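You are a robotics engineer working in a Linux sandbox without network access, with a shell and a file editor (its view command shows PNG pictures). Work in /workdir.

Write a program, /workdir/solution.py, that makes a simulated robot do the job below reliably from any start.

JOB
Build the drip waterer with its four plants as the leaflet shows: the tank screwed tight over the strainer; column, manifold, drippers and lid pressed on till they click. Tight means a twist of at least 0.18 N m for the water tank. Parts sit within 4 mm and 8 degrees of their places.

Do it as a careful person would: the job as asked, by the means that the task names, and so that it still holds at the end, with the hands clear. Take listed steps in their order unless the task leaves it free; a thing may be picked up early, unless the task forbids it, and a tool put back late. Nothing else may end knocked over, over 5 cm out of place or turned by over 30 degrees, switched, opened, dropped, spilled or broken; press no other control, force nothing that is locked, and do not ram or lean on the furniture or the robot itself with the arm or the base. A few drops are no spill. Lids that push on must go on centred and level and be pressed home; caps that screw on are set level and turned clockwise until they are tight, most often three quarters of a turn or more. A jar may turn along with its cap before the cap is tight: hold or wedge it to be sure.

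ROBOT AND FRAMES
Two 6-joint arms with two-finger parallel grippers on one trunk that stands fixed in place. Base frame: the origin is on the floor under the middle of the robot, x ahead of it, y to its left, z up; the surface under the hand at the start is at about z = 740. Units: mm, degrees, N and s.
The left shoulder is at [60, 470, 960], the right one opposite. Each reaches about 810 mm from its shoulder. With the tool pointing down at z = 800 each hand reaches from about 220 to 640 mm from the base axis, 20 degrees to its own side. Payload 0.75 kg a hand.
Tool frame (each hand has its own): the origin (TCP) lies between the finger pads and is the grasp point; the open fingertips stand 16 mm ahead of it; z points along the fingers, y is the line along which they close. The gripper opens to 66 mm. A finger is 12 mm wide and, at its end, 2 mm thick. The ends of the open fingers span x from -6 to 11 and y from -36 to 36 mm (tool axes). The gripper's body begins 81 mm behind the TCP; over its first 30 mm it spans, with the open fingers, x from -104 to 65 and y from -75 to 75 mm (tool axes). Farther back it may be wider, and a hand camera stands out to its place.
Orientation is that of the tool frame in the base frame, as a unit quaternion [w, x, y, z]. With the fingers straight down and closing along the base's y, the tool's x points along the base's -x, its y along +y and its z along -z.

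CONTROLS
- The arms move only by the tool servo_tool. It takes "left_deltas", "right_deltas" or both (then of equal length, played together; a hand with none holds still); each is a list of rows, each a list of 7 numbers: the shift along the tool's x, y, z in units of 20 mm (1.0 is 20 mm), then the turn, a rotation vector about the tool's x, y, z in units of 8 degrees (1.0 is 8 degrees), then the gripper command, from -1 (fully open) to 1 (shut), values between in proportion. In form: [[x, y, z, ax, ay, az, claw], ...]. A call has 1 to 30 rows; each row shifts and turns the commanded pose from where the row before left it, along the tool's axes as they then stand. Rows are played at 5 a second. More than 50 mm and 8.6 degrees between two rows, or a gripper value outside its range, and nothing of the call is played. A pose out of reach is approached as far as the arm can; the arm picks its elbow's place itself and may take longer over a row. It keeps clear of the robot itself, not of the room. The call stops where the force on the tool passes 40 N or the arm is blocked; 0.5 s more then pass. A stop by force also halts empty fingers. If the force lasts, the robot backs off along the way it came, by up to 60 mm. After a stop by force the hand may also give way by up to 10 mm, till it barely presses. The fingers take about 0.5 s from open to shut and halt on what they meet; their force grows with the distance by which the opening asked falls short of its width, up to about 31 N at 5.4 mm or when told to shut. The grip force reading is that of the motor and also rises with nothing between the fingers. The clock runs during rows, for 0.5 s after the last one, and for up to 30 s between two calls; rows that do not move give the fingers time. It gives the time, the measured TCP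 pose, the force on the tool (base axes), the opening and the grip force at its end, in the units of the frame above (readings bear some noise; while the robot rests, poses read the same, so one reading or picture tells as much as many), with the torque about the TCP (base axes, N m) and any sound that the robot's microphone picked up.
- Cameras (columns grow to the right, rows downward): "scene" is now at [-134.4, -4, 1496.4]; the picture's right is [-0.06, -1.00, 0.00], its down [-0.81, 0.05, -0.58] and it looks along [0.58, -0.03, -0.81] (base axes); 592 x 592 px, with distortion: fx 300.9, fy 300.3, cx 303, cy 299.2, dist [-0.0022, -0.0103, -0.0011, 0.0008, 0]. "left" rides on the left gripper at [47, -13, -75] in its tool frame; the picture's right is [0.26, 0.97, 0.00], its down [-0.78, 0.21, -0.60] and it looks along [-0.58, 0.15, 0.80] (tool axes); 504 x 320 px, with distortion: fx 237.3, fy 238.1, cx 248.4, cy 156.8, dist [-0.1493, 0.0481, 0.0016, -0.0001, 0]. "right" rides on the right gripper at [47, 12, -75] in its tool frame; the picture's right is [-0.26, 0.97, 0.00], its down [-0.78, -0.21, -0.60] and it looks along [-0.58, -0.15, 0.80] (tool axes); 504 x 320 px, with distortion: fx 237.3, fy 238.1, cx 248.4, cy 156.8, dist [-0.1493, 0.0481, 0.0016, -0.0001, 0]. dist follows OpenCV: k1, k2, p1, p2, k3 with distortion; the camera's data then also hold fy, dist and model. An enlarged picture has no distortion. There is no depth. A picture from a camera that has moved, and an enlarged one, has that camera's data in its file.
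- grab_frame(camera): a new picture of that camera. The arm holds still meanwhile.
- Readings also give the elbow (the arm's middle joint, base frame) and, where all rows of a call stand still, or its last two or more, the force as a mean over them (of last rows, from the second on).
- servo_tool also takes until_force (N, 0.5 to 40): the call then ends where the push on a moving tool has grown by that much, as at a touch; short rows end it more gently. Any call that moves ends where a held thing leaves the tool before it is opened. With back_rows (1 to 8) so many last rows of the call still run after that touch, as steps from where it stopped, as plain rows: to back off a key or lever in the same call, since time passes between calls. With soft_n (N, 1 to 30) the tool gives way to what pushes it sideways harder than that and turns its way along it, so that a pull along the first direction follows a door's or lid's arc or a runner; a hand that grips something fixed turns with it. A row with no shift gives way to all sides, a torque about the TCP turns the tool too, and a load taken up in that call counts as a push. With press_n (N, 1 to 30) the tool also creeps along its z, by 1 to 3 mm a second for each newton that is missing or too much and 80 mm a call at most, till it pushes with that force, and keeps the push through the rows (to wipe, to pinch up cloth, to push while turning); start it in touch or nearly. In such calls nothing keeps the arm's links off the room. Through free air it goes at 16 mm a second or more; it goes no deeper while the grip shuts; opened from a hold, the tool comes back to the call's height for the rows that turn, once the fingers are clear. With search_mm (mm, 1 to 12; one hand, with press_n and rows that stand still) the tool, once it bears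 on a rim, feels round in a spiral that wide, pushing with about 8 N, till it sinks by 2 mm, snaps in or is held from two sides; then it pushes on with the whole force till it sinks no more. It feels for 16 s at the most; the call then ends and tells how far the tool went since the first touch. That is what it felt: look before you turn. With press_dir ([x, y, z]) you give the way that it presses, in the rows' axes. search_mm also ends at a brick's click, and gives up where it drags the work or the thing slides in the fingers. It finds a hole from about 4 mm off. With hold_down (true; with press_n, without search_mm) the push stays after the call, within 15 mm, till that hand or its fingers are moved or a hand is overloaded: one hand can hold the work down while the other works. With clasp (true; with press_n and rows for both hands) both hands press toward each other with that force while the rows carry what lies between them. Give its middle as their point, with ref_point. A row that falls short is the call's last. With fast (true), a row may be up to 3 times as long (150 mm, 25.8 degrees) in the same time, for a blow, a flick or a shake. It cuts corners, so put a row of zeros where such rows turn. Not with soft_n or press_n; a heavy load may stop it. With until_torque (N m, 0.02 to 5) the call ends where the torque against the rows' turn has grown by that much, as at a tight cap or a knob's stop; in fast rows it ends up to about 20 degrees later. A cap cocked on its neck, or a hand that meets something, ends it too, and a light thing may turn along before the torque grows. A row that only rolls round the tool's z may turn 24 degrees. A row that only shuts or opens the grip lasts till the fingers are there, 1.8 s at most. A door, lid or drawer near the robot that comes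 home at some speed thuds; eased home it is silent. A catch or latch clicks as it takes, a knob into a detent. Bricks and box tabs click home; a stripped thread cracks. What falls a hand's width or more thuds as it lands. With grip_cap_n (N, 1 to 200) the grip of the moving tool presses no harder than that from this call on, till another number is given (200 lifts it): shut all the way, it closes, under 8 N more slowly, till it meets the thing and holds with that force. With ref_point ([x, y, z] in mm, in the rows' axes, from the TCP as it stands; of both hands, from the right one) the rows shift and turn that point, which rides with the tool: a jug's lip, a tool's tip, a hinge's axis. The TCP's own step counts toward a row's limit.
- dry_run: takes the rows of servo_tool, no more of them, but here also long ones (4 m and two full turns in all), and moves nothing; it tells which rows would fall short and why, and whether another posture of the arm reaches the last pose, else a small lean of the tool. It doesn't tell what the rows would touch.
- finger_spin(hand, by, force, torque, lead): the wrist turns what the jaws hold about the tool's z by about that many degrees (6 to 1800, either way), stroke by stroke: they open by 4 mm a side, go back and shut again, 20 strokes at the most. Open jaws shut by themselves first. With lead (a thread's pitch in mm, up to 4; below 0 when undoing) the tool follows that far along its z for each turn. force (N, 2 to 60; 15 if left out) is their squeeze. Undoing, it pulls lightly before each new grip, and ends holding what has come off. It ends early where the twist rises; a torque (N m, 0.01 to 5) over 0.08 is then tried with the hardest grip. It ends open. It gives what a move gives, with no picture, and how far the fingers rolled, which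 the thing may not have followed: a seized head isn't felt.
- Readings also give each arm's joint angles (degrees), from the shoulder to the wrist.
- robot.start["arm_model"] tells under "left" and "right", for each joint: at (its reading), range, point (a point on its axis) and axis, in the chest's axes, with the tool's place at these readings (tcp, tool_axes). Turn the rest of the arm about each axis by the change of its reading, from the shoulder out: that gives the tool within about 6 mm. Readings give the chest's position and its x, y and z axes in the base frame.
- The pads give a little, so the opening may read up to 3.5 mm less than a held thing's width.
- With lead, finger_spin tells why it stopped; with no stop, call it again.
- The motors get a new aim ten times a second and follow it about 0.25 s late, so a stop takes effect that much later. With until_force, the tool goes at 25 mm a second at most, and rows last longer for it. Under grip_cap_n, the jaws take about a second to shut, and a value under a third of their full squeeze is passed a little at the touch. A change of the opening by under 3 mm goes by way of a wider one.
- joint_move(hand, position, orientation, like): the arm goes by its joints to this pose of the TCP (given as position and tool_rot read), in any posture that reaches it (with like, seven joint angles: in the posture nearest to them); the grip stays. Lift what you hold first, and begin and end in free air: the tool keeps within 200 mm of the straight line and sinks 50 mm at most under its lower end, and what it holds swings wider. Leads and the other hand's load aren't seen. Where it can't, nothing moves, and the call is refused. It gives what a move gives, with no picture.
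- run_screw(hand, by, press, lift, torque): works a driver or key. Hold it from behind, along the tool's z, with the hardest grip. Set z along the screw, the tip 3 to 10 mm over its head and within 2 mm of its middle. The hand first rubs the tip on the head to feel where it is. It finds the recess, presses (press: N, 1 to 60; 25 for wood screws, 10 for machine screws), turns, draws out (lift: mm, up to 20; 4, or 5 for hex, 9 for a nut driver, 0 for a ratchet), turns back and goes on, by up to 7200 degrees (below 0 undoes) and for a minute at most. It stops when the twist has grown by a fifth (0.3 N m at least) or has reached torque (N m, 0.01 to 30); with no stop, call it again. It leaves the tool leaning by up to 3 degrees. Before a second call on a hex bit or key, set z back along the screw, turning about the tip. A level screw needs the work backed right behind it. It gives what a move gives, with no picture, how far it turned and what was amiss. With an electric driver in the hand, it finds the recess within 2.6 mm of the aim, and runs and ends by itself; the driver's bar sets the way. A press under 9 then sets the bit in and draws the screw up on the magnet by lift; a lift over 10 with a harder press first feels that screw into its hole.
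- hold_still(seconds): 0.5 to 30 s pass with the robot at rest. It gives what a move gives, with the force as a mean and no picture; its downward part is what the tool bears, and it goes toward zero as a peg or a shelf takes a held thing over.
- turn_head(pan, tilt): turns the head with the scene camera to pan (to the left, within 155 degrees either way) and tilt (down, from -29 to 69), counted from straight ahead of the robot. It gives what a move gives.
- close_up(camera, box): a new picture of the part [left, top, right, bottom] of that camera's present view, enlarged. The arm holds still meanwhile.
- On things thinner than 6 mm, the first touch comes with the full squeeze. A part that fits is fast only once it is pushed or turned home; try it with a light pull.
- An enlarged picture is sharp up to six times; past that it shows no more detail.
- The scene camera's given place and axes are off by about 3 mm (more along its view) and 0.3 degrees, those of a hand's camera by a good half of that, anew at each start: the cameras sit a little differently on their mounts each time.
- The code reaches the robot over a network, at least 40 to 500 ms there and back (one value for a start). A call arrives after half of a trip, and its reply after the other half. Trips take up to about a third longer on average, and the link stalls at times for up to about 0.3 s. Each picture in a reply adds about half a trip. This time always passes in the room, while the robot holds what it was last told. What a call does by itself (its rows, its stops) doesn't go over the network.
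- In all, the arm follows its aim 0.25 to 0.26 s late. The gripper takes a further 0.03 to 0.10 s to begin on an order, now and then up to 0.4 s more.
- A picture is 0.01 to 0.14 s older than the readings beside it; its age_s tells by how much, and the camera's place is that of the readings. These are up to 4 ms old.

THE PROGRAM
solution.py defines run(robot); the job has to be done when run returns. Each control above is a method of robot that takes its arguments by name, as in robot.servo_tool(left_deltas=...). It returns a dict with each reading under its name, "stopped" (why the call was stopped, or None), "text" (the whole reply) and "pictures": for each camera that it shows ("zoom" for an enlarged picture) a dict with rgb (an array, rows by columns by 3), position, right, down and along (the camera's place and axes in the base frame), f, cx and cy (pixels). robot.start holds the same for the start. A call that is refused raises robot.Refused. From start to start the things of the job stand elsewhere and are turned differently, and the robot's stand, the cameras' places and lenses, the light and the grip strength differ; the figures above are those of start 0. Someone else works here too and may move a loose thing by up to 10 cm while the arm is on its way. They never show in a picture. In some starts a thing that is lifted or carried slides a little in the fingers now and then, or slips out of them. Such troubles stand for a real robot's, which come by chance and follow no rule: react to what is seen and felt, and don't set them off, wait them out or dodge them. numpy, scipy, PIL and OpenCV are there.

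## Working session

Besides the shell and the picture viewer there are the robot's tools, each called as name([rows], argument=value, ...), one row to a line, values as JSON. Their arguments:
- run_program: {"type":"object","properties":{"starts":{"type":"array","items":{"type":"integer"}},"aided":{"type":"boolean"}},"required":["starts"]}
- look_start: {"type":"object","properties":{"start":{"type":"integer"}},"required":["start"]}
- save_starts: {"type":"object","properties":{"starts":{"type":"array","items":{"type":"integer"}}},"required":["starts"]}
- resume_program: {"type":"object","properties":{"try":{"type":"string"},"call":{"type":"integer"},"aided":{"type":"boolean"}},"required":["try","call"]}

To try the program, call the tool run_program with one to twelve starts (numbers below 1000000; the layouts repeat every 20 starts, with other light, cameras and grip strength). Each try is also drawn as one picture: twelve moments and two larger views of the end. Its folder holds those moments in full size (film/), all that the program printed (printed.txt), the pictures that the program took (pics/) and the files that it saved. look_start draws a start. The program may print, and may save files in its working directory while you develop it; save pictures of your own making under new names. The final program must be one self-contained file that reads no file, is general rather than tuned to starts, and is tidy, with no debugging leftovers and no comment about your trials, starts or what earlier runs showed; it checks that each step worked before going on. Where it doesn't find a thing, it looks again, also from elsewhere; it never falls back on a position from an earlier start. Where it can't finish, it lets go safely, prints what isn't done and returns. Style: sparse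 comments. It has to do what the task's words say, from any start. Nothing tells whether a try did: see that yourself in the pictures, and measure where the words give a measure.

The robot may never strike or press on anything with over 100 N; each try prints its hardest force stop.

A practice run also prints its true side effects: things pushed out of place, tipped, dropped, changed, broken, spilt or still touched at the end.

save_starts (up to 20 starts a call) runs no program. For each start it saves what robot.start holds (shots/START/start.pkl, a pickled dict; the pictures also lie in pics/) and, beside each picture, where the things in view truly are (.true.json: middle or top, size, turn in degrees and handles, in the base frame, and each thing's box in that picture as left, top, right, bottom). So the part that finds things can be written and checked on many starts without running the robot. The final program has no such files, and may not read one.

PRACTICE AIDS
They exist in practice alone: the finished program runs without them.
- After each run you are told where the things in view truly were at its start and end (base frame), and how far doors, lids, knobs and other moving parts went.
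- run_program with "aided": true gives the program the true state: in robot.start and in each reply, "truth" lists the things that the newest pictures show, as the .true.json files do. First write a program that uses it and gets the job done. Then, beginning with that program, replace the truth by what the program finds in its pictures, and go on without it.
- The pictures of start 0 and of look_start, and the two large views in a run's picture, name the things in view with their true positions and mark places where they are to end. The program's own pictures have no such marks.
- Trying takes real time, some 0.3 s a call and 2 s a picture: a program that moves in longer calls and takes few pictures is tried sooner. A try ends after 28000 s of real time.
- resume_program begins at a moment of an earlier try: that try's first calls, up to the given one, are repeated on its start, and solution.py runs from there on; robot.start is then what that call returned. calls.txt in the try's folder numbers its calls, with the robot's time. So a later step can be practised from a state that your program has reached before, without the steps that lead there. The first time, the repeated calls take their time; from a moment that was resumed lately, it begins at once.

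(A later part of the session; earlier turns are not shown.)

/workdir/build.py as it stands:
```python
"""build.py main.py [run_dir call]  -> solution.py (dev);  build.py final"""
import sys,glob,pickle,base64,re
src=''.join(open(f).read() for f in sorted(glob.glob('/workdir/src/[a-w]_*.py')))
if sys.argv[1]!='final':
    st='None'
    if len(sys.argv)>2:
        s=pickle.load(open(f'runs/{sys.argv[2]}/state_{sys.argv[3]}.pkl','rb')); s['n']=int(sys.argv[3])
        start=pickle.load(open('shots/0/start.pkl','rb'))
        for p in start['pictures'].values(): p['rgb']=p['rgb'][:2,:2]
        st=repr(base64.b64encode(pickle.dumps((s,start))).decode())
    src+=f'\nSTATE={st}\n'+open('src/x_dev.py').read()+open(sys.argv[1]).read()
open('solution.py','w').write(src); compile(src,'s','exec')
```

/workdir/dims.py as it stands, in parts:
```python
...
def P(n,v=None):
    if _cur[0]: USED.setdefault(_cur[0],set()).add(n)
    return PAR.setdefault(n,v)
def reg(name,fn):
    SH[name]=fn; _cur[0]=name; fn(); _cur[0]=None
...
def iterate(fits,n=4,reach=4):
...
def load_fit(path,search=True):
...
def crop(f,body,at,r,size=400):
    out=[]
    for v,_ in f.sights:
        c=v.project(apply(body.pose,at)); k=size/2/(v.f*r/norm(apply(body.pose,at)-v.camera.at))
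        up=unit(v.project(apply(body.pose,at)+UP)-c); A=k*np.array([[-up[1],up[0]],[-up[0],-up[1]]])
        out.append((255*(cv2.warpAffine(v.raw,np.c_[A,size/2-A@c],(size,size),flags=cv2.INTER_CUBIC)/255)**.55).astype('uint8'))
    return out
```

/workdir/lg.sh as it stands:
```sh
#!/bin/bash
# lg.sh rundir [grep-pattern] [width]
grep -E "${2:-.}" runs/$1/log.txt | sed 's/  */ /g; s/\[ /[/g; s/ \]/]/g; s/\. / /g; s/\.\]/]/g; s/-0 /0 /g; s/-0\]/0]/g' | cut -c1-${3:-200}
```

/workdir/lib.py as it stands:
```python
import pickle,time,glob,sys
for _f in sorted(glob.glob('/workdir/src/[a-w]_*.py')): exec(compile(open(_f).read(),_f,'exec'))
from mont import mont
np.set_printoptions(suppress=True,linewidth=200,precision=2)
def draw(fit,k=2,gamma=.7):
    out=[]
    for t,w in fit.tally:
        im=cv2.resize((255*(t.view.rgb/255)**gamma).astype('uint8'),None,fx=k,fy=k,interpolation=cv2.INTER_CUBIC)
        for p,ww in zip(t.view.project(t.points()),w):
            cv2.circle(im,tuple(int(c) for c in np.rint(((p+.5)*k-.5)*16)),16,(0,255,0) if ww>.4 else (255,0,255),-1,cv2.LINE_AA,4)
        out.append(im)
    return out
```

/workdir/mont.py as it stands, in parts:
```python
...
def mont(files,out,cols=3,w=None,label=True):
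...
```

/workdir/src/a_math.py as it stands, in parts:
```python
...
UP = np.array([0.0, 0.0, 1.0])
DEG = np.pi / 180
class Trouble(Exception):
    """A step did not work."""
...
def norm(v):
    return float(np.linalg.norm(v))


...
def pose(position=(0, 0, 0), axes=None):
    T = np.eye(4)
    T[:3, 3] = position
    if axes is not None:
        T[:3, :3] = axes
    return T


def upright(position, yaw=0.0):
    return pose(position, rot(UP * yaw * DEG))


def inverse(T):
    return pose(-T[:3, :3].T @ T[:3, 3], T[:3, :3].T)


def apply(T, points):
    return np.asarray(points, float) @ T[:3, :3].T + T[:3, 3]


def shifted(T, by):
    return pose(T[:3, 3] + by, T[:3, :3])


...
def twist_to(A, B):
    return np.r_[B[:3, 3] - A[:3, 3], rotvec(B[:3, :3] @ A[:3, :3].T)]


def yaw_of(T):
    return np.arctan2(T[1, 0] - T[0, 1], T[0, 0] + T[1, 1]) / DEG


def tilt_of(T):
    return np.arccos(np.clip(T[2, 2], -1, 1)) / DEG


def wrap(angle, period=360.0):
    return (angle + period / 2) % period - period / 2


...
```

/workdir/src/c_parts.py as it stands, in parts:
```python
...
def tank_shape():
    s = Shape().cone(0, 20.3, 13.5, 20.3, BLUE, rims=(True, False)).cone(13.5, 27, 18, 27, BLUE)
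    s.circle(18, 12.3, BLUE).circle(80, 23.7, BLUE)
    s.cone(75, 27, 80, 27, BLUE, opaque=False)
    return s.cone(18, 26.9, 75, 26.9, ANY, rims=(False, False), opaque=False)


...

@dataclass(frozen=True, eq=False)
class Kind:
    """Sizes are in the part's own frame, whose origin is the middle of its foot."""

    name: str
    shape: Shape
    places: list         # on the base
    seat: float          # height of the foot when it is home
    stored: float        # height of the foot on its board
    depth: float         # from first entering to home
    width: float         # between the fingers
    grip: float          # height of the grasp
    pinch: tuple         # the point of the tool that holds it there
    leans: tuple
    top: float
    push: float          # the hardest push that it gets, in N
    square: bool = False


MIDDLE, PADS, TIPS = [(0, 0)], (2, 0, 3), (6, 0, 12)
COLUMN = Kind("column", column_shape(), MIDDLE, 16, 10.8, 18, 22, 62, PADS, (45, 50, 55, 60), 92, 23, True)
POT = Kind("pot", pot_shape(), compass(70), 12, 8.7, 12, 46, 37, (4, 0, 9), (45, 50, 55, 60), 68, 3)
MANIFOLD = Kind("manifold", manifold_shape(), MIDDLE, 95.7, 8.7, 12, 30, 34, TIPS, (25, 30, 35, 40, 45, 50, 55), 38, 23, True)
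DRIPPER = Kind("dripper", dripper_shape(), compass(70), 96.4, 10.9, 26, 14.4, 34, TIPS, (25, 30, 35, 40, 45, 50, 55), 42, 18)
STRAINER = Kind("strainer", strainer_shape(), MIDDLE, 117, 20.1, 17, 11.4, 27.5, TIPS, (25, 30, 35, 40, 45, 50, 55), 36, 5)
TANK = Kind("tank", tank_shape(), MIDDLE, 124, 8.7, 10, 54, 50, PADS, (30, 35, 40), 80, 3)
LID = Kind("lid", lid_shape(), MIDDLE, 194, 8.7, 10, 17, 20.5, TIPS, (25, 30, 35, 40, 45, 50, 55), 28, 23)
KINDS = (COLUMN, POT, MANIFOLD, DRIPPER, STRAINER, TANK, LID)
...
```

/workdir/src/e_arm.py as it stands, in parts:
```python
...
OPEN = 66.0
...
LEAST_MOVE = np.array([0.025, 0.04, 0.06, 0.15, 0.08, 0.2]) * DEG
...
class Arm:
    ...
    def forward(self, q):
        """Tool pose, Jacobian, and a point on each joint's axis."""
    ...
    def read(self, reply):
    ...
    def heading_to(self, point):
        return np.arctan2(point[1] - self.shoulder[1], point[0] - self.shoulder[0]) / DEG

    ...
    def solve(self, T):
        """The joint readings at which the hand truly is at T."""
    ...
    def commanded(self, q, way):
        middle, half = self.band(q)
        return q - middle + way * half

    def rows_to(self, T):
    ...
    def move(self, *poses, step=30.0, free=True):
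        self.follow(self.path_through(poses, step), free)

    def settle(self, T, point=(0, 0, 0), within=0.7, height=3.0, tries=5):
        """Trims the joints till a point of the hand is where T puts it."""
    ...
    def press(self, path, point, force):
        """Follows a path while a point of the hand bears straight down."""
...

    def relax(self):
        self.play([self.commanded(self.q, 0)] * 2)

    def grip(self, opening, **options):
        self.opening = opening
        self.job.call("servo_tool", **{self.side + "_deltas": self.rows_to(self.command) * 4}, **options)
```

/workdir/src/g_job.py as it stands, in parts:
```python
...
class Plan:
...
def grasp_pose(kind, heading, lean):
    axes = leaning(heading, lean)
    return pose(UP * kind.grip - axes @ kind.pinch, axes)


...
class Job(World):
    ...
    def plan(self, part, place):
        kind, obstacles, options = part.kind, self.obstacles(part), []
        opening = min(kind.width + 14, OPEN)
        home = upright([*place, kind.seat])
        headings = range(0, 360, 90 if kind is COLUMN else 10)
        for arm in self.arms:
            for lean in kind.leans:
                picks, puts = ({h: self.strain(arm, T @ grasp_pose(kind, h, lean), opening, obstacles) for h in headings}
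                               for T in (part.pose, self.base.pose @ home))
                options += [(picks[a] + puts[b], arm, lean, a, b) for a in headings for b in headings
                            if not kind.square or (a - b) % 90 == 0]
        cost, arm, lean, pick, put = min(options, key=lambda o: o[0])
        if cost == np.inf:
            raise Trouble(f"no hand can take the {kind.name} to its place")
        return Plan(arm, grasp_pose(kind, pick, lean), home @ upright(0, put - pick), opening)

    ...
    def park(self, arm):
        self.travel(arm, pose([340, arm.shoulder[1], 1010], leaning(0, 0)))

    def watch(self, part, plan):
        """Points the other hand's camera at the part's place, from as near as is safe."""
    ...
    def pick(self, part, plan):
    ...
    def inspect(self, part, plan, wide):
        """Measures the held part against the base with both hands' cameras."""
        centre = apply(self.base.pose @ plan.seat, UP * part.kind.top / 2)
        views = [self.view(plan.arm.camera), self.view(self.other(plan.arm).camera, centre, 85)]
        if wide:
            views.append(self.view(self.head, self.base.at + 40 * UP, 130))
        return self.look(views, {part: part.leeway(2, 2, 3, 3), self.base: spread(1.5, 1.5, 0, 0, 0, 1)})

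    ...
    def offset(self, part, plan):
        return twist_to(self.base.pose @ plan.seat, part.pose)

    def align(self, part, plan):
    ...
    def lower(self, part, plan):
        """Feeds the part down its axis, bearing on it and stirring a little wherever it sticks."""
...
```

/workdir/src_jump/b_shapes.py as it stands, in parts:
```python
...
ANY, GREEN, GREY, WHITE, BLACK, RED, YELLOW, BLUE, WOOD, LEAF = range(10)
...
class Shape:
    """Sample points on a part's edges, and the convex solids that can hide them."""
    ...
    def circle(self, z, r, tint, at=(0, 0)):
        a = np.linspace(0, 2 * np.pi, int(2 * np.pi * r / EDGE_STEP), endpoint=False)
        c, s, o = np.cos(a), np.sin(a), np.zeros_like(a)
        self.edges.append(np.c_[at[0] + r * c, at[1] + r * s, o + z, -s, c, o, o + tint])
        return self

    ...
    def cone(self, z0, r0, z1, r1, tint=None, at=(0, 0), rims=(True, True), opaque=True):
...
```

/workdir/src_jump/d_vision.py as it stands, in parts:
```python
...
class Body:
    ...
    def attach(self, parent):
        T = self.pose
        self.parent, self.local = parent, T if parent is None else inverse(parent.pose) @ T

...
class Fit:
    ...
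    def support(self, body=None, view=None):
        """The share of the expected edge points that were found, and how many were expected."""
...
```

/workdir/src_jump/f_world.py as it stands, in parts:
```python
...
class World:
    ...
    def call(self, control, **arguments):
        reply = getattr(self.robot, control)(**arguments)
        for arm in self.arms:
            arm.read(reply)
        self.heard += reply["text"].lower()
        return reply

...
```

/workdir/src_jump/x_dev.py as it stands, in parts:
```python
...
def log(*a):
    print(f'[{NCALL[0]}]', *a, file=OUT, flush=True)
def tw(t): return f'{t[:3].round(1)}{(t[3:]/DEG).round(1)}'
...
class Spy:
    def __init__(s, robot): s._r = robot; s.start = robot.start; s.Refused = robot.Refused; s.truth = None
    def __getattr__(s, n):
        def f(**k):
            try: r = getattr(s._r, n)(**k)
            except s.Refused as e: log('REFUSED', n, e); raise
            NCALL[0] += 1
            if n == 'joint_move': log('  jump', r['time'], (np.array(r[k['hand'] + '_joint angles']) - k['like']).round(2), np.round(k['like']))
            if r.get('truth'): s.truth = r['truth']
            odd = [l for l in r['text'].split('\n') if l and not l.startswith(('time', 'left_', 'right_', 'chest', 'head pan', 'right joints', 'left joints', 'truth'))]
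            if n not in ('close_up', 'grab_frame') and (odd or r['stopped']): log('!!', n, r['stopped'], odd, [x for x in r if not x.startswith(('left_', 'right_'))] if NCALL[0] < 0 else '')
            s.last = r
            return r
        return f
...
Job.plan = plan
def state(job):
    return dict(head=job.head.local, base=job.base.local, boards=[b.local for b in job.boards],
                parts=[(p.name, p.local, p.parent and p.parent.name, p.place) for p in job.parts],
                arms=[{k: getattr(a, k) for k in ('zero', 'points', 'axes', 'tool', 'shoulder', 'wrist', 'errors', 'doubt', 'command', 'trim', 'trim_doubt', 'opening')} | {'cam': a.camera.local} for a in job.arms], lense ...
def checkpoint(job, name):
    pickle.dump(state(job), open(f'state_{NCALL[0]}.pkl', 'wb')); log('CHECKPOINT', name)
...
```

```bash
cd /workdir && ./lg.sh 016_start0 'STROKE|!!|END|CHECK' 140; ./lg.sh 016_start0 'TURN' 190 | tail -26
```

```text
[672] STROKE 1 [-0.1 0 0.6][0 0.3 0] base [526.42 -13.97 740] 0.010478762722747365
[673] CHECKPOINT stroke
[701] STROKE 2 [0.2 -0.1 0.1][-0.3 -0.7 0] base [526.42 -13.97 740] 0.00741998651680352
[702] CHECKPOINT stroke
[729] STROKE 3 [-0.1 0 -1][0 0.3 0] base [526.42 -13.94 740] -0.0025053855058561475
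[730] CHECKPOINT stroke
[757] STROKE 4 [0 -0.1 -1.7][-0.1 0.3 0] base [526.43 -13.94 740] -0.002051676765901428
[758] CHECKPOINT stroke
[775] STROKE 5 [-0.1 0.2 -1.4][0 -0.2 0] base [529.57 -29.18 740] -11.90262889013556
[776] CHECKPOINT stroke
[776] END wall 700 cpu 45
[694] TURN 2 81 jt [-2.77 0.85 5 0.39 4.05 0.01] T [0.27 0.02 0.22] lag [0 0.1 -0.5][0.1 0.1 0] base [526.4 -13.9 740] 0.1
[696] TURN 2 90 jt [-2.85 0.57 4.76 0.31 4.54 -0.01] T [0.27 -0.08 0.24] lag [-0.1 -0.1 -0.7][0.2 0.1 0.3] base [526.4 -14 740] 0.1
[706] TURN 3 9 jt [-3.32 -0.71 -4.98 0.21 -4.28 -0.12] T [0.06 0.15 0.3] lag [0 0.2 0.1][-0.1 0 0.6] base [526.6 -13.8 740] 0.1
[708] TURN 3 18 jt [-3.42 -0.09 -4.71 -0.1 -3.74 -0.07] T [-0.3 0.29 0.25] lag [0 0.1 0.1][-0.2 0 0.4] base [526.6 -13.8 740] 0.1
[710] TURN 3 27 jt [-1.87 -0.25 -4.79 0.07 -3.23 -0.05] T [-0.33 0.34 0.2] lag [0.2 0.1 0.1][0 -0.1 0.4] base [526.6 -13.9 740] 0.1
[712] TURN 3 36 jt [-0.77 -0.26 -5.15 0.1 -3.16 -0.05] T [-0.34 0.37 0.16] lag [0.2 0.2 0][0.1 -0.2 0.6] base [526.5 -13.9 740] 0.1
[714] TURN 3 45 jt [-0.55 -0.54 -5.34 -0.12 -3.2 -0.05] T [-0.31 0.24 0.03] lag [0 -0.1 0.3][0.2 -0.3 0.4] base [526.5 -13.9 740] 0.1
[716] TURN 3 54 jt [-0.36 -1.12 0.36 -0.25 0.64 -0.14] T [-0.27 -0.02 -0.01] lag [0 0 0][0.1 -0.4 0.1] base [526.5 -13.9 740] 0.1
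[718] TURN 3 63 jt [-1.91 0.33 4.15 0 2.68 -0.01] T [0.4 -0.35 0.17] lag [0.1 -0.1 -0.1][0 0 0.3] base [526.4 -14 740] 0.1
[720] TURN 3 72 jt [-2.8 0.71 4.44 0.01 3.18 -0.06] T [0.26 -0.19 0.24] lag [-0.2 -0.2 -0.5][0 0 0.6] base [526.4 -14 740] 0.1
[722] TURN 3 81 jt [-1.94 0.62 4.28 0.31 3.46 -0.1] T [0.09 0.05 0.22] lag [-0.3 -0.2 -0.7][0 0 0.7] base [526.4 -13.9 740] 0.0
[724] TURN 3 90 jt [-3.18 1.01 4.61 0.05 4.13 -0.1] T [0.19 -0.25 0.28] lag [-0.1 -0.3 -0.3][0.1 0 0.8] base [526.4 -14 740] 0.1
[734] TURN 4 9 jt [-3.6 -0.05 -5.01 0.13 -4.58 -0.05] T [-0.05 0.19 0.23] lag [0.2 0.1 0.1][0.1 0 0.7] base [526.5 -13.8 740] 0.1
[736] TURN 4 18 jt [-2.01 0.29 -4.49 0.34 -3.64 -0.02] T [0.09 0.22 0.24] lag [0.4 0.6 0.1][-0.1 0 0.6] base [526.5 -13.7 740] 0.1
[738] TURN 4 27 jt [-2.19 0.95 -4.16 -0.06 -3.12 -0.04] T [-0.36 0.38 0.2] lag [0.5 0.2 0.1][0.1 0 0.3] base [526.5 -13.8 740] 0.1
[740] TURN 4 36 jt [-1.83 0.06 -4.85 -0.1 -3.14 -0.03] T [-0.32 0.34 0.12] lag [0.5 0.6 0][0 0 0.4] base [526.5 -13.8 740] 0.1
[742] TURN 4 45 jt [-0.92 0.19 -4.3 -0.16 -2.63 -0.03] T [-0.36 0.35 0.04] lag [0.4 0.1 0.2][0.1 -0.2 0.4] base [526.5 -13.9 740] 0.1
[744] TURN 4 54 jt [-1.36 0.31 5.05 -0.06 3.27 -0.07] T [0.14 -0.15 0.11] lag [0.6 0.2 0][0.2 -0.1 0.4] base [526.5 -13.8 740] 0.1
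[746] TURN 4 63 jt [-1.89 0.3 4.39 0.12 2.87 0] T [0.43 -0.22 0.24] lag [0.6 0.5 -0.1][0 -0.1 0.3] base [526.4 -13.9 740] 0.1
[748] TURN 4 72 jt [-2.25 -0.01 3.6 0.01 2.7 -0.13] T [0.28 -0.13 0.36] lag [0.3 0.1 -0.2][0.1 -0.2 0.4] base [526.4 -13.9 740] 0.1
[750] TURN 4 81 jt [-3.14 0.59 4.35 0.08 3.38 -0.15] T [0.42 -0.16 0.53] lag [0.1 0 -0.3][0.1 -0.2 0.7] base [526.4 -13.9 740] 0.0
[752] TURN 4 90 jt [-3.39 0.52 4.16 0.1 3.67 -0.15] T [0.59 -0.21 0.7] lag [0.1 -0.1 -0.5][0 -0.2 0.8] base [526.4 -13.9 740] 0.0
[764] TURN 5 9 jt [-2.67 0.31 -6.03 0.25 -5.09 -0.56] T [-0.05 0.34 1.03] lag [-0.9 2.7 -0.4][-0.1 -1.4 2] base [526.3 -14 740] 0.0
[766] TURN 5 18 jt [-3.89 1.66 -5.62 -0.26 -5.02 -0.41] T [-0.08 0.1 0.61] lag [4 -0.2 -0.3][0.1 -1.3 0.9] base [529.8 -19.4 740] -4.4
[768] TURN 5 27 jt [-3.74 2.15 -5.52 -0.35 -4.6 -0.37] T [-0.08 0.17 0.59] lag [7.6 -3.8 0.4][0 -1.3 0.6] base [531.1 -24.7 740] -8.1
[770] TURN 5 36 jt [-3.33 1.53 -5.25 -0.45 -3.83 -0.43] T [-0.02 0.34 0.8] lag [8.7 -6.5 0.1][-0.6 -1.4 0.7] base [529.5 -29.1 740] -11.8
```

```bash
cd /workdir
python - <<'E'
s=open('src/e_arm.py').read()
s=s.replace('''    def relax(self):''','''    def twist(self, path, torque):
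        """Follows a path till the twist against it has grown by `torque`; tells whether it has."""
        ways = np.clip(np.diff([self.q] + path, axis=0) / LEAST_MOVE, -1, 1)
        rows = [row for q, way in zip(path, ways) for row in self.rows_to(self.forward(self.commanded(q, way))[0])]
        reply = self.job.call("servo_tool", **{self.side + "_deltas": rows}, until_torque=torque)
        if reply["stopped"]:
            self.command = self.forward(self.q)[0]
        return reply["stopped"]

    def relax(self):''')
open('src/e_arm.py','w').write(s)
E
cat > m4.py <<'E'
def main(job):
    global KEEP
    KEEP = True
    kind = TANK; place = (0, 0)
    part = [p for p in job.parts if p.kind is kind][0]
    arm = job.arms[1]
    plan = Plan(arm, grasp_pose(kind, 0, 40), upright([0, 0, kind.seat], yaw_of(part.local)), OPEN)
    h0 = arm.heading_to(job.base.at) + 45
    y0 = yaw_of(job.base.pose)
    for stroke, (h1, tq, rate) in enumerate(((h0, .25, 4), (h0, .25, 4), (h0 - 40, .25, 1), (h0 - 40, .25, 4), (h0 - 40, 0, 0))):
        z = job.offset(part, plan)[2]
        axis = upright(apply(job.base.pose, UP * (kind.seat + z)))
        at = lambda h: axis @ grasp_pose(kind, h, 40)
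        hn = np.arctan2(arm.hand.pose[1, 2], arm.hand.pose[0, 2]) / DEG
        arm.move(*[at(h) for h in np.linspace(hn, h1, 4)[1:]]); arm.settle(at(h1), kind.pinch)
        arm.grip(0); log('gripped', arm.torque)
        start = arm.hand.pose
        q = lambda d: arm.solve(axis @ upright(0, -d) @ inverse(axis) @ start)
        if tq:
            r = arm.twist([q(d) for d in np.arange(1, 24) * rate], tq)
            log('TURN', stroke, r, 'T', arm.torque, 'turned', tw(twist_to(start, arm.hand.pose)))
            job.call('hold_still', seconds=1); log('  after', arm.torque, tw(twist_to(start, arm.hand.pose)))
        else:
            for d in np.arange(.5, 8, .5):
                arm.press([q(d)], kind.pinch, 0); log('TURN', d, arm.torque, tw(twist_to(start, arm.hand.pose)))
                if arm.torque[2] > .5: break
        arm.relax(); log('  relaxed', arm.torque, tw(twist_to(start, arm.hand.pose)))
        arm.grip(OPEN); log('  opened', arm.torque, tw(twist_to(start, arm.hand.pose)))
        job.inspect(part, plan, True)
        log('STROKE', stroke, tw(job.offset(part, plan)), 'base', job.base.at, yaw_of(job.base.pose) - y0, [(t['centre'], t['yaw']) for t in job.robot.truth if 'water tank' in t['name']])
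        job.call('hold_still', seconds=.5); checkpoint(job, 'stroke')
E
python build.py m4.py 016_start0 702
```

```text
(no output)
```

resume_program(try="016_start0", call=702, aided=true)

```text
start 0: the program ran to its end; ended at 1288 s after 44 calls; force stops 0; side effects: drip tank is still touched; picture: runs/017_start0/film.png
truly, at the start (base frame, mm): potted jade plant middle [479.0, 347.0, 783.0], turned -89.0 degrees; potted jade plant middle [480.0, 267.0, 783.0], turned -89.0 degrees; potted jade plant middle [579.0, 348.0, 783.0], turned -89.0 degrees; potted jade plant middle [580.0, 268.0, 783.0], turned -89.0 degrees; yellow strainer middle [411.0, -424.0, 778.0], turned -84.0 degrees; square column middle [531.0, 192.0, 797.0], turned -89.0 degrees; cross manifold middle [558.0, -348.0, 768.0], turned -84.0 degrees; red dripper middle [390.0, -225.0, 772.0], turned -84.0 degrees; red dripper middle [395.0, -275.0, 772.0], turned -84.0 degrees; red dripper middle [400.0, -324.0, 772.0], turned -84.0 degrees; red dripper middle [405.0, -374.0, 772.0], turned -84.0 degrees; water tank middle [599.0, -203.0, 789.0], turned -84.0 degrees; tank lid middle [479.0, -216.0, 763.0], turned -84.0 degrees; waterer parts board middle [510.0, -313.0, 758.0], turned -84.0 degrees; waterer base middle [525.0, -15.0, 757.0], turned -90.0 degrees; waterer pot board middle [530.0, 267.0, 754.0], turned -89.0 degrees
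truly, at the end (base frame, mm): potted jade plant middle [527.0, -86.0, 786.0], turned -93.0 degrees; potted jade plant middle [596.0, -16.0, 786.0], turned -127.0 degrees; potted jade plant middle [456.0, -17.0, 786.0], turned -129.0 degrees; potted jade plant middle [527.0, 55.0, 786.0], turned -110.0 degrees; yellow strainer middle [524.0, -15.0, 875.0], turned -95.0 degrees; square column middle [525.0, -15.0, 802.0], turned 179.0 degrees; cross manifold middle [525.0, -15.0, 855.0], turned -91.0 degrees; red dripper middle [455.0, -14.0, 857.0], turned -146.0 degrees; red dripper middle [524.0, -85.0, 859.0], turned -112.0 degrees; red dripper middle [526.0, 55.0, 858.0], turned -14.0 degrees; red dripper middle [595.0, -16.0, 858.0], turned -157.0 degrees; water tank middle [525.0, -15.0, 903.0], turned -45.0 degrees; tank lid middle [480.0, -216.0, 763.0], turned -84.0 degrees; waterer base middle [525.0, -15.0, 757.0], turned -90.0 degrees; waterer leaflet middle [839.0, -10.0, 873.0], turned -96.0 degrees; waterer pot board middle [529.0, 268.0, 754.0], turned -90.0 degrees
2, in solve
    raise Trouble(f"the {self.side} arm cannot reach {T[:3, 3].round()}")
<run_path>.Trouble: the right arm cannot reach [527. -13. 919.]
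```

```bash
cd /workdir && ./lg.sh 017_start0 . 220 | grep -v '^ ' | grep -vE '\] mv . [0-9]+ |FIT'
```

```text
[705] gripped [-0.13 0.39 0.29]
[706] TURN 0 None T [0.34 -0.22 0.24] turned [-0.1 0.7 -0.8][0.2 0 -91.7]
[707] after [0.35 -0.21 0.26] [-0.2 0.6 -0.8][0.2 0 -91.9]
[708] relaxed [-0.2 0.33 -0.19] [-0.2 0.8 -0.7][0.2 -0.1 -91.9]
[709] opened [0.04 0.11 0] [-0.3 0.7 -0.8][0.2 -0.1 -91.9]
[712] STROKE 0 [0.1 -0.1 -1][-0.1 0 0] base [526.43 -13.95 740] 0.010060740678802776 [([525.0, -15.0, 903.0], 41.0)]
[713] CHECKPOINT stroke
[716] gripped [0.31 -0.23 -0.06]
[717] !! servo_tool stopped in row 23 (right hand): the torque grew by the amount asked; the commanded pose is now the measured one ['stopped in row 23 (right hand): the torque grew by the amount asked; the commanded pos
[717] TURN 1 stopped in row 23 (right hand): the torque grew by the amount asked; the commanded pose is now the measured one T [-0.64 0.14 -0.58] turned [0.8 0.7 -0.9][-0.4 -0.7 -87.9]
[718] after [-0.47 0.05 -0.43] [0.7 0.6 -0.9][-0.4 -0.6 -87.8]
[719] relaxed [-0.26 -0.36 -0.09] [0.7 0.7 -0.8][-0.3 -0.7 -87.6]
[720] opened [-0.25 0.19 -0.2] [1.3 2.2 0.9][0.4 -0.4 -87.7]
[723] STROKE 1 [0 0 -1.7][0 0.2 0] base [526.44 -13.94 740] 0.0020640225175392463 [([525.0, -15.0, 903.0], -44.0)]
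[724] CHECKPOINT stroke
[731] gripped [-0.18 0.2 0.13]
[732] TURN 2 None T [0.22 -0.16 0.97] turned [1.2 0.6 0.5][-0.8 -1.1 -21.1]
[733] after [0.19 -0.17 0.93] [1.3 0.6 0.4][-0.8 -1.1 -21.1]
[734] relaxed [0.33 -0.37 0.26] [1.2 0.8 0.5][-0.9 -1.1 -21]
[735] opened [-0.24 0.24 -0.11] [1.7 1.9 0.4][-0.2 -1.2 -21.1]
[738] STROKE 2 [-0.4 0.1 -1.3][-0.1 -0.2 0] base [526.51 -13.93 740] 0.01993133473742531 [([525.0, -15.0, 902.0], -45.0)]
[739] CHECKPOINT stroke
[746] gripped [0.18 -0.48 0]
[746] Traceback (most recent call last):
<run_path>.Trouble: the right arm cannot reach [527 -13 919]
[746] END wall 247 cpu 7
```

```bash
cd /workdir
python - <<'E'
s=open('src/c_parts.py').read()
s=s.replace('TANK = Kind("tank", tank_shape(), MIDDLE, 124, 8.7, 10, 54, 50, PADS, (30, 35, 40), 80, 3)','TANK = Kind("tank", tank_shape(), MIDDLE, 122.5, 8.7, 31, 53, 50, PADS, (40,), 80, 3)')
s=s.replace('MIDDLE, 194, 8.7','MIDDLE, 192.5, 8.7').replace('MIDDLE, 117, 20.1','MIDDLE, 117.5, 20.1')
s=s.replace('''    square: bool = False

''','''    square: bool = False

    @property
    def clicks(self):
        return self.push > 10

''')
open('src/c_parts.py','w').write(s)

s=open('src/g_job.py').read()
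s+='''    def release(self, part, plan):
        plan.arm.held = None
        part.attach(self.base)
        plan.arm.grip(plan.opening)

    def withdraw(self, part, plan):
        plan.arm.move(shifted(plan.arm.hand.pose, UP * (part.kind.top - part.kind.grip + 24)), step=8)

    def screw(self, tank, plan):
        """Turns the tank clockwise, a quarter turn a grip, till two grips in a row find it tight."""
        arm, stops = plan.arm, 0
        first = heading_of(arm.hand.pose)
        for _ in range(20):
            axis, start = upright(tank.at), arm.hand.pose
            path = [arm.solve(axis @ upright(0, -turn) @ inverse(axis) @ start) for turn in np.linspace(0, STROKE, 23)[1:]]
            stops = stops + 1 if arm.twist(path, TIGHT) else 0
            arm.relax()
            self.release(tank, plan)
            self.inspect(tank, plan, False)
            height = self.offset(tank, plan)[2]
            tank.local = shifted(plan.seat, UP * height)
            if stops > 1 and height < 0.9:
                return
            grips = [upright(tank.at) @ grasp_pose(TANK, heading, TANK.leans[0])
                     for heading in np.linspace(heading_of(arm.hand.pose), first, 4)[1:]]
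            arm.move(*grips)
            arm.settle(grips[-1], TANK.pinch)
            arm.grip(0)
        raise Trouble("the tank did not come tight")

    def install(self, part, place):
        plan = self.plan(part, place)
        self.pick(part, plan)
        self.watch(part, plan)
        self.align(part, plan)
        self.lower(part, plan)
        if part.kind is TANK:
            self.screw(part, plan)
        else:
            self.release(part, plan)
        self.withdraw(part, plan)
        part.local = plan.seat
        fit = self.inspect(part, plan, True)
        off = self.offset(part, plan)
        if fit.support(part)[0] < 0.35 or norm(off[:3]) > 3.5 or (part.kind.clicks and "snap" not in self.heard):
            raise Trouble(f"the {part.name} is not home")
        part.local, part.place = plan.seat, place

'''
s=s.replace('''        arm.relax()

''','''        arm.relax()

''')
s=s.replace('''@dataclass
class Plan:''','''STROKE = 90.0
TIGHT = 0.25


@dataclass
class Plan:''')
s=s.replace('''                options += [''','''                if kind is TANK:
                    first = arm.heading_to(self.base.at) + STROKE / 2 - yaw_of(self.base.pose)
                    puts = {h: cost if abs(wrap(h - first)) <= 5 else np.inf for h, cost in puts.items()}
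                options += [''')
open('src/g_job.py','w').write(s)
s=open('src/a_math.py').read()
s=s.replace('''def tilt_of(T):''','''def heading_of(T):
    return np.arctan2(T[1, 2], T[0, 2]) / DEG


def tilt_of(T):''')
open('src/a_math.py','w').write(s)
s=open('src/x_dev.py').read()
s=s.replace('''def state(job):''','''def after(name):
    f = getattr(Job, name)
    def g(self, part, plan, *a, **k):
        r = f(self, part, plan, *a, **k); log(name.upper(), part.name, tw(self.offset(part, plan)), 'inhand', tw(twist_to(inverse(plan.grasp), inverse(plan.arm.hand.pose) @ part.pose)) if plan.arm.held else '', 't', self.robot.time); return r
    setattr(Job, name, g)
for _n in ('align', 'lower', 'inspect', 'pick'): after(_n)
def state(job):''')
s=s.replace("            s.last = r\n","            s.last = r; s.time = r.get('time', s.time)\n").replace("s.truth = None","s.truth = None; s.time = 0")
s=s.replace("log('!!', n, r['stopped'], odd, [x for x in r if not x.startswith(('left_', 'right_'))] if NCALL[0] < 0 else '')","log('!!', n, r.get('time'), odd)")
open('src/x_dev.py','w').write(s)
E
cat > m5.py <<'E'
def main(job):
    global KEEP
    KEEP = True
    tank = [p for p in job.parts if p.kind is TANK][0]; tank.local = upright([0, 0, TANK.seat])
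    job.arms[1].move(shifted(job.arms[1].hand.pose, UP * 55), step=8)
    job.call('hold_still', seconds=.5); checkpoint(job, 'lid')
    job.install([p for p in job.parts if p.kind is LID][0], (0, 0))
    for a in job.arms: job.park(a)
E
python build.py m5.py 017_start0 724
```

```text
(no output)
```

resume_program(try="017_start0", call=724)

```text
start 0: the program ran to its end; ended at 1349 s after 50 calls; force stops 0; side effects: none; picture: runs/018_start0/film.png
truly, at the start (base frame, mm): potted jade plant middle [479.0, 347.0, 783.0], turned -89.0 degrees; potted jade plant middle [480.0, 267.0, 783.0], turned -89.0 degrees; potted jade plant middle [579.0, 348.0, 783.0], turned -89.0 degrees; potted jade plant middle [580.0, 268.0, 783.0], turned -89.0 degrees; yellow strainer middle [411.0, -424.0, 778.0], turned -84.0 degrees; square column middle [531.0, 192.0, 797.0], turned -89.0 degrees; cross manifold middle [558.0, -348.0, 768.0], turned -84.0 degrees; red dripper middle [390.0, -225.0, 772.0], turned -84.0 degrees; red dripper middle [395.0, -275.0, 772.0], turned -84.0 degrees; red dripper middle [400.0, -324.0, 772.0], turned -84.0 degrees; red dripper middle [405.0, -374.0, 772.0], turned -84.0 degrees; water tank middle [599.0, -203.0, 789.0], turned -84.0 degrees; tank lid middle [479.0, -216.0, 763.0], turned -84.0 degrees; waterer parts board middle [510.0, -313.0, 758.0], turned -84.0 degrees; waterer base middle [525.0, -15.0, 757.0], turned -90.0 degrees; waterer pot board middle [530.0, 267.0, 754.0], turned -89.0 degrees
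truly, at the end (base frame, mm): potted jade plant middle [527.0, -86.0, 786.0], turned -93.0 degrees; potted jade plant middle [596.0, -16.0, 786.0], turned -127.0 degrees; potted jade plant middle [456.0, -17.0, 786.0], turned -129.0 degrees; potted jade plant middle [527.0, 55.0, 786.0], turned -110.0 degrees; yellow strainer middle [525.0, -15.0, 875.0], turned -95.0 degrees; square column middle [525.0, -15.0, 802.0], turned 179.0 degrees; cross manifold middle [525.0, -15.0, 855.0], turned -91.0 degrees; red dripper middle [455.0, -14.0, 858.0], turned -146.0 degrees; red dripper middle [525.0, -85.0, 859.0], turned -112.0 degrees; red dripper middle [526.0, 55.0, 858.0], turned -14.0 degrees; red dripper middle [595.0, -16.0, 858.0], turned -157.0 degrees; water tank middle [525.0, -15.0, 903.0], turned -44.0 degrees; tank lid middle [525.0, -15.0, 949.0], turned -146.0 degrees; waterer parts board middle [510.0, -313.0, 758.0], turned -84.0 degrees; waterer pot board middle [529.0, 268.0, 754.0], turned -90.0 degrees
```

```bash
cd /workdir && ./lg.sh 018_start0 . 190 | grep -v '^ ' | grep -vE '\] mv . [0-9] '; cat > /tmp/t.py <<'E'
import sys; sys.path.insert(0,'/workdir')
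from dims import *
ims=[]
for p in sorted(glob.glob('runs/018_start0/fit*.pkl'))[-4:]:
    f=load_fit(p); b=[b for b in f.screens if b.name=='lid'][0]
    ims+=crop(f,b,UP*5,40,350)[:2]
mont(ims,'v/a.png',4)
E
python /tmp/t.py
```

```text
[726] CHECKPOINT lid
[726] PLAN lid right ['[479 -221 781] head 80 lean 55 str 406 cost 0.5', '[520 -16 965] head 20 lean 55 str 517 cost 0.8'] 4.1s wall 102
[727] mv r 26 [483.1 -231 832.3] err [6.5 5.8 8.3][1.7 -0.9 0.6] q [10 33 109 83 52 -136] F [4 1 2] gap 31.1
[729] FIT1 0.7s right:0.67 scene:0.50 | lid[0.6 -0.2 0][0 -0.1 0](0.73/57,0.60/244) right hand[0.9 0.2 0.3][0.2 0.1 -0.2]
[738] mv r 14 [476.7 -217 809.7] err [-1.9 1.6 -1.6][0.7 0.6 0.4] q [13 36 109 86 50 -138] F [7 1 -7] gap 16.4
[738] PICK lid [-47.5 -198.6 -155.4][0.9 0.1 60.5] inhand [1.6 -2 -1.6][0.1 0.5 -0.3] t 1281.3
[741] mv r 29 [521.1 -14.9 999.6] err [-0.6 -1.2 8.5][1.1 -1.1 0.7] q [53 31 75 -52 33 65] F [-1 -4 0] gap 16.4
[744] FIT2 1.3s right:0.54 left:0.60 scene:0.62 | lid[-1 2.2 -0.3][-0.9 0.3 1.3](0.54/153,0.59/106,0.00/0) base[0 0 0][0 0 0](0.00/0,0.00/0,0.75/752) left hand[0.2 -0.6 0.6][0.1 0.1 0.1] rig
[744] INSPECT lid [-0.6 1.6 36][2.6 -0.2 0.6] inhand [0.6 0.2 -2][-0.8 0.9 1] t 1291.9
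[752] FIT3 0.5s right:0.61 left:0.62 | lid[0 -0.1 0][0.1 0 -0.1](0.59/153,0.59/101) base[-0.1 0.3 0][0 0 -0.4](0.00/0,0.00/0) left hand[0.2 -0.1 -0.2][0.1 0 0] right hand[-0.4 0 -0.1][0.1 0 
[752] INSPECT lid [-0.7 0.2 11.4][-0.2 -0.3 1.1] inhand [0.6 0.1 -2][-0.7 0.9 1] t 1305.8
[757] ALIGN lid [0.5 0.8 14.2][0.1 -0.9 0.5] inhand [0.6 0.1 -2][-0.7 0.9 1] t 1315.5
[758] press 0.0 z 964.2 err [1.7 -1.4 1.7] [-0.2 -0.6 -0.1] F [-10 -13 0] 0.33 gap 16.4
[759] press 0.0 z 963.2 err [0.6 3.9 2.9] [0.9 -0.4 0.7] F [0 -1 5] -0.32 gap 16.4
[760] press 0.0 z 960.0 err [0.6 -0.3 0.9] [0.1 -0.3 0] F [3 3 4] 0.27 gap 16.4
[761] press 0 z 960.1 err [1.1 1.8 4.1] [0.6 -1 0.6] F [1 0 6] -0.27 gap 16.4
[762] press 2.5 z 955.2 err [-0.4 -0.3 -0.9] [0 0 0] F [-10 -15 2] 0.28 gap 16.4
[763] press 1.5 z 955.0 err [0.9 1.5 2.7] [0.1 -0.3 0.6] F [-7 -6 8] -0.37 gap 16.4
[764] press 4.0 z 954.6 err [0.4 0.7 2.2] [-0.1 -0.5 0.2] F [3 4 10] 0.24 gap 16.4
[765] press 6.5 z 954.5 err [0.7 0.3 2.1] [0.2 -0.5 -0.1] F [-2 0 11] 0.06 gap 16.4
[766] !! servo_tool 1329.7 ['heard: snap']
[766] press 9.0 z 953.9 err [0.6 0.2 1.5] [0.4 -0.3 -0.2] F [-7 -5 12] -0.15 gap 16.4
[767] LOWER lid [1.3 0.9 1.7][0.5 -0.7 0.1] inhand [0.6 0.1 -2][-0.7 0.9 1] t 1330.9
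[772] FIT4 1.2s right:0.67 left:0.59 scene:0.60 | lid[-0.3 0.3 1.6][0.1 0 0](0.67/87,0.57/147,0.22/40) base[0.1 -0.3 0][0 0 0.4](0.00/0,0.00/0,0.75/752) left hand[0.1 -0.4 0.1][0 0.1 0.1] ri
[772] INSPECT lid [-0.3 0.3 1.6][0.1 0 0] inhand t 1335.2
[773] mv l 16 [338.8 469.4 1008.6] err [-1.2 -0.6 -1.4][0.1 0.1 -0.2] q [0 -15 116 0 78 0] F [-9 -1 -7] gap 65.5
[774] mv r 22 [341.6 -472 1005.7] err [1.6 -1.9 -4.3][1.5 1.1 0.6] q [-2 -14 115 2 79 -4] F [-9 3 -4] gap 31.5
[774] END wall 241 cpu 12
```

View /workdir/v/a.png

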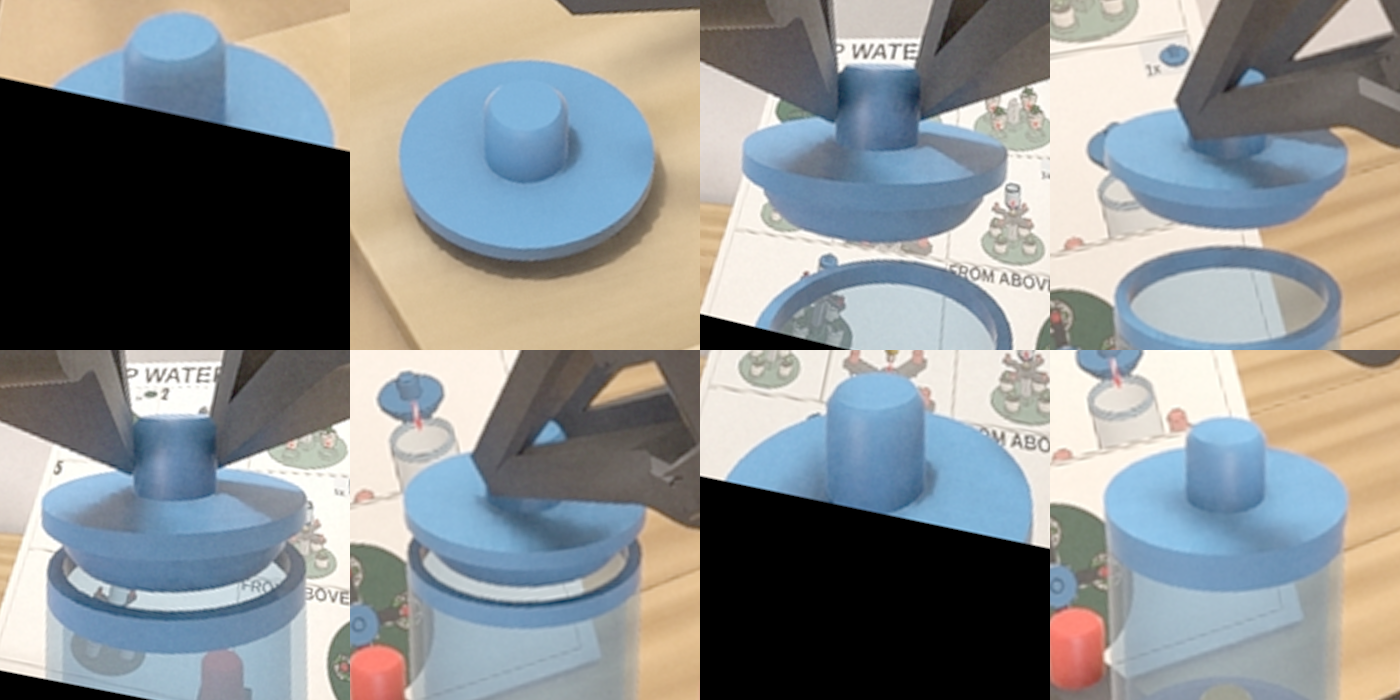

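```bash
cd /workdir && cat > t11.py <<'E'
from dims import *
def strainer():
    s = Shape().cone(0, P('s_r0',4), P('s_z1',4), P('s_r1',6), ANY, rims=(True, False)).cone(P('s_z1'), P('s_r1'), P('s_z2',16.7), P('s_r1'), ANY, rims=(False, False))
    return s.cone(P('s_z2'), P('s_r2',10.4), P('s_z3',19.4), P('s_r2'), YELLOW).cone(P('s_z3'), P('s_r3',5.7), P('s_z4',35.8), P('s_r3'), YELLOW)
def tank():
    s = Shape().cone(0, P('t_r0',20.3), P('t_z1',13.5), P('t_r0'), BLUE, rims=(True, False)).cone(P('t_z1'), P('t_r1',27), P('t_z2',18), P('t_r1'), BLUE)
    s.circle(P('t_z2'), P('t_hole',12.3), BLUE).circle(P('t_z4',80), P('t_in',23.7), BLUE)
    s.cone(P('t_z3',75), P('t_r3',27), P('t_z4'), P('t_r3'), BLUE, opaque=False)
    return s.cone(P('t_z2'), P('t_r2',26.9), P('t_z3'), P('t_r2'), ANY, rims=(False, False), opaque=False)
def lid():
    s = Shape().cone(0, P('l_r0',19.5), P('l_z1',5), P('l_r1',23.5), BLUE).cone(P('l_z1'), P('l_r1'), P('l_z2',8.5), P('l_r1'), BLUE, rims=(False, False))
    return s.cone(P('l_z2'), P('l_r2',27.5), P('l_z3',12.5), P('l_r2'), BLUE).cone(P('l_z3'), P('l_r3',8.5), P('l_z4',28), P('l_r3'), BLUE)
reg('strainer',strainer); reg('tank',tank); reg('lid',lid)
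fits=[load_fit(f'runs/{r}/fit{n:03d}.pkl') for r,ns in (('014_start0',(19,20,21,22)),('015_start0',(1,2,3,4)),('018_start0',(1,2,3,4))) for n in ns]
iterate(fits,5)
for f in fits:
    b=f.free[0]; print(b.name,b.at.round(1),round(tilt_of(b.pose),1),'%.2f/%d'%f.support(b))
E
python t11.py
```

```text
l_r0=19.57 l_r1=27.14 l_r2=27.44 l_r3=8.78 l_z1=8.57 l_z2=8.76 l_z3=12.86 l_z4=28.26 s_r0=5.07? s_r1=6.47 s_r2=10.46 s_r3=6.05 s_z1=3.56? s_z2=16.31 s_z3=19.31 s_z4=35.66 t_hole=12.35 t_in=23.69 t_r0=20.37 t_r1=26.97 t_r2=26.96 t_r3=26.82 t_z1=13.34 t_z2=17.86 t_z3=74.64 t_z4=79.90
base [526.3 -14.1 740. ] 0.0 0.76/912
base [526.2 -14.5 740. ] 0.0 0.69/169
base [526.2 -14.6 740. ] 0.0 0.69/170
base [526.3 -14.1 740. ] 0.0 0.77/912
tank [ 600.8 -202.2  749.2] 0.1 0.83/731
base [526.3 -14.1 740. ] 0.0 0.78/843
base [526.1 -14.4 740. ] 0.0 0.79/91
base [526.  -14.4 740. ] 0.0 0.79/89
lid [ 481.1 -214.6  748.5] 0.1 0.80/330
base [526.5 -14.  740. ] 0.0 0.80/752
base [526.4 -13.7 740. ] 0.0 0.00/0
base [526.5 -14.  740. ] 0.0 0.80/751
```

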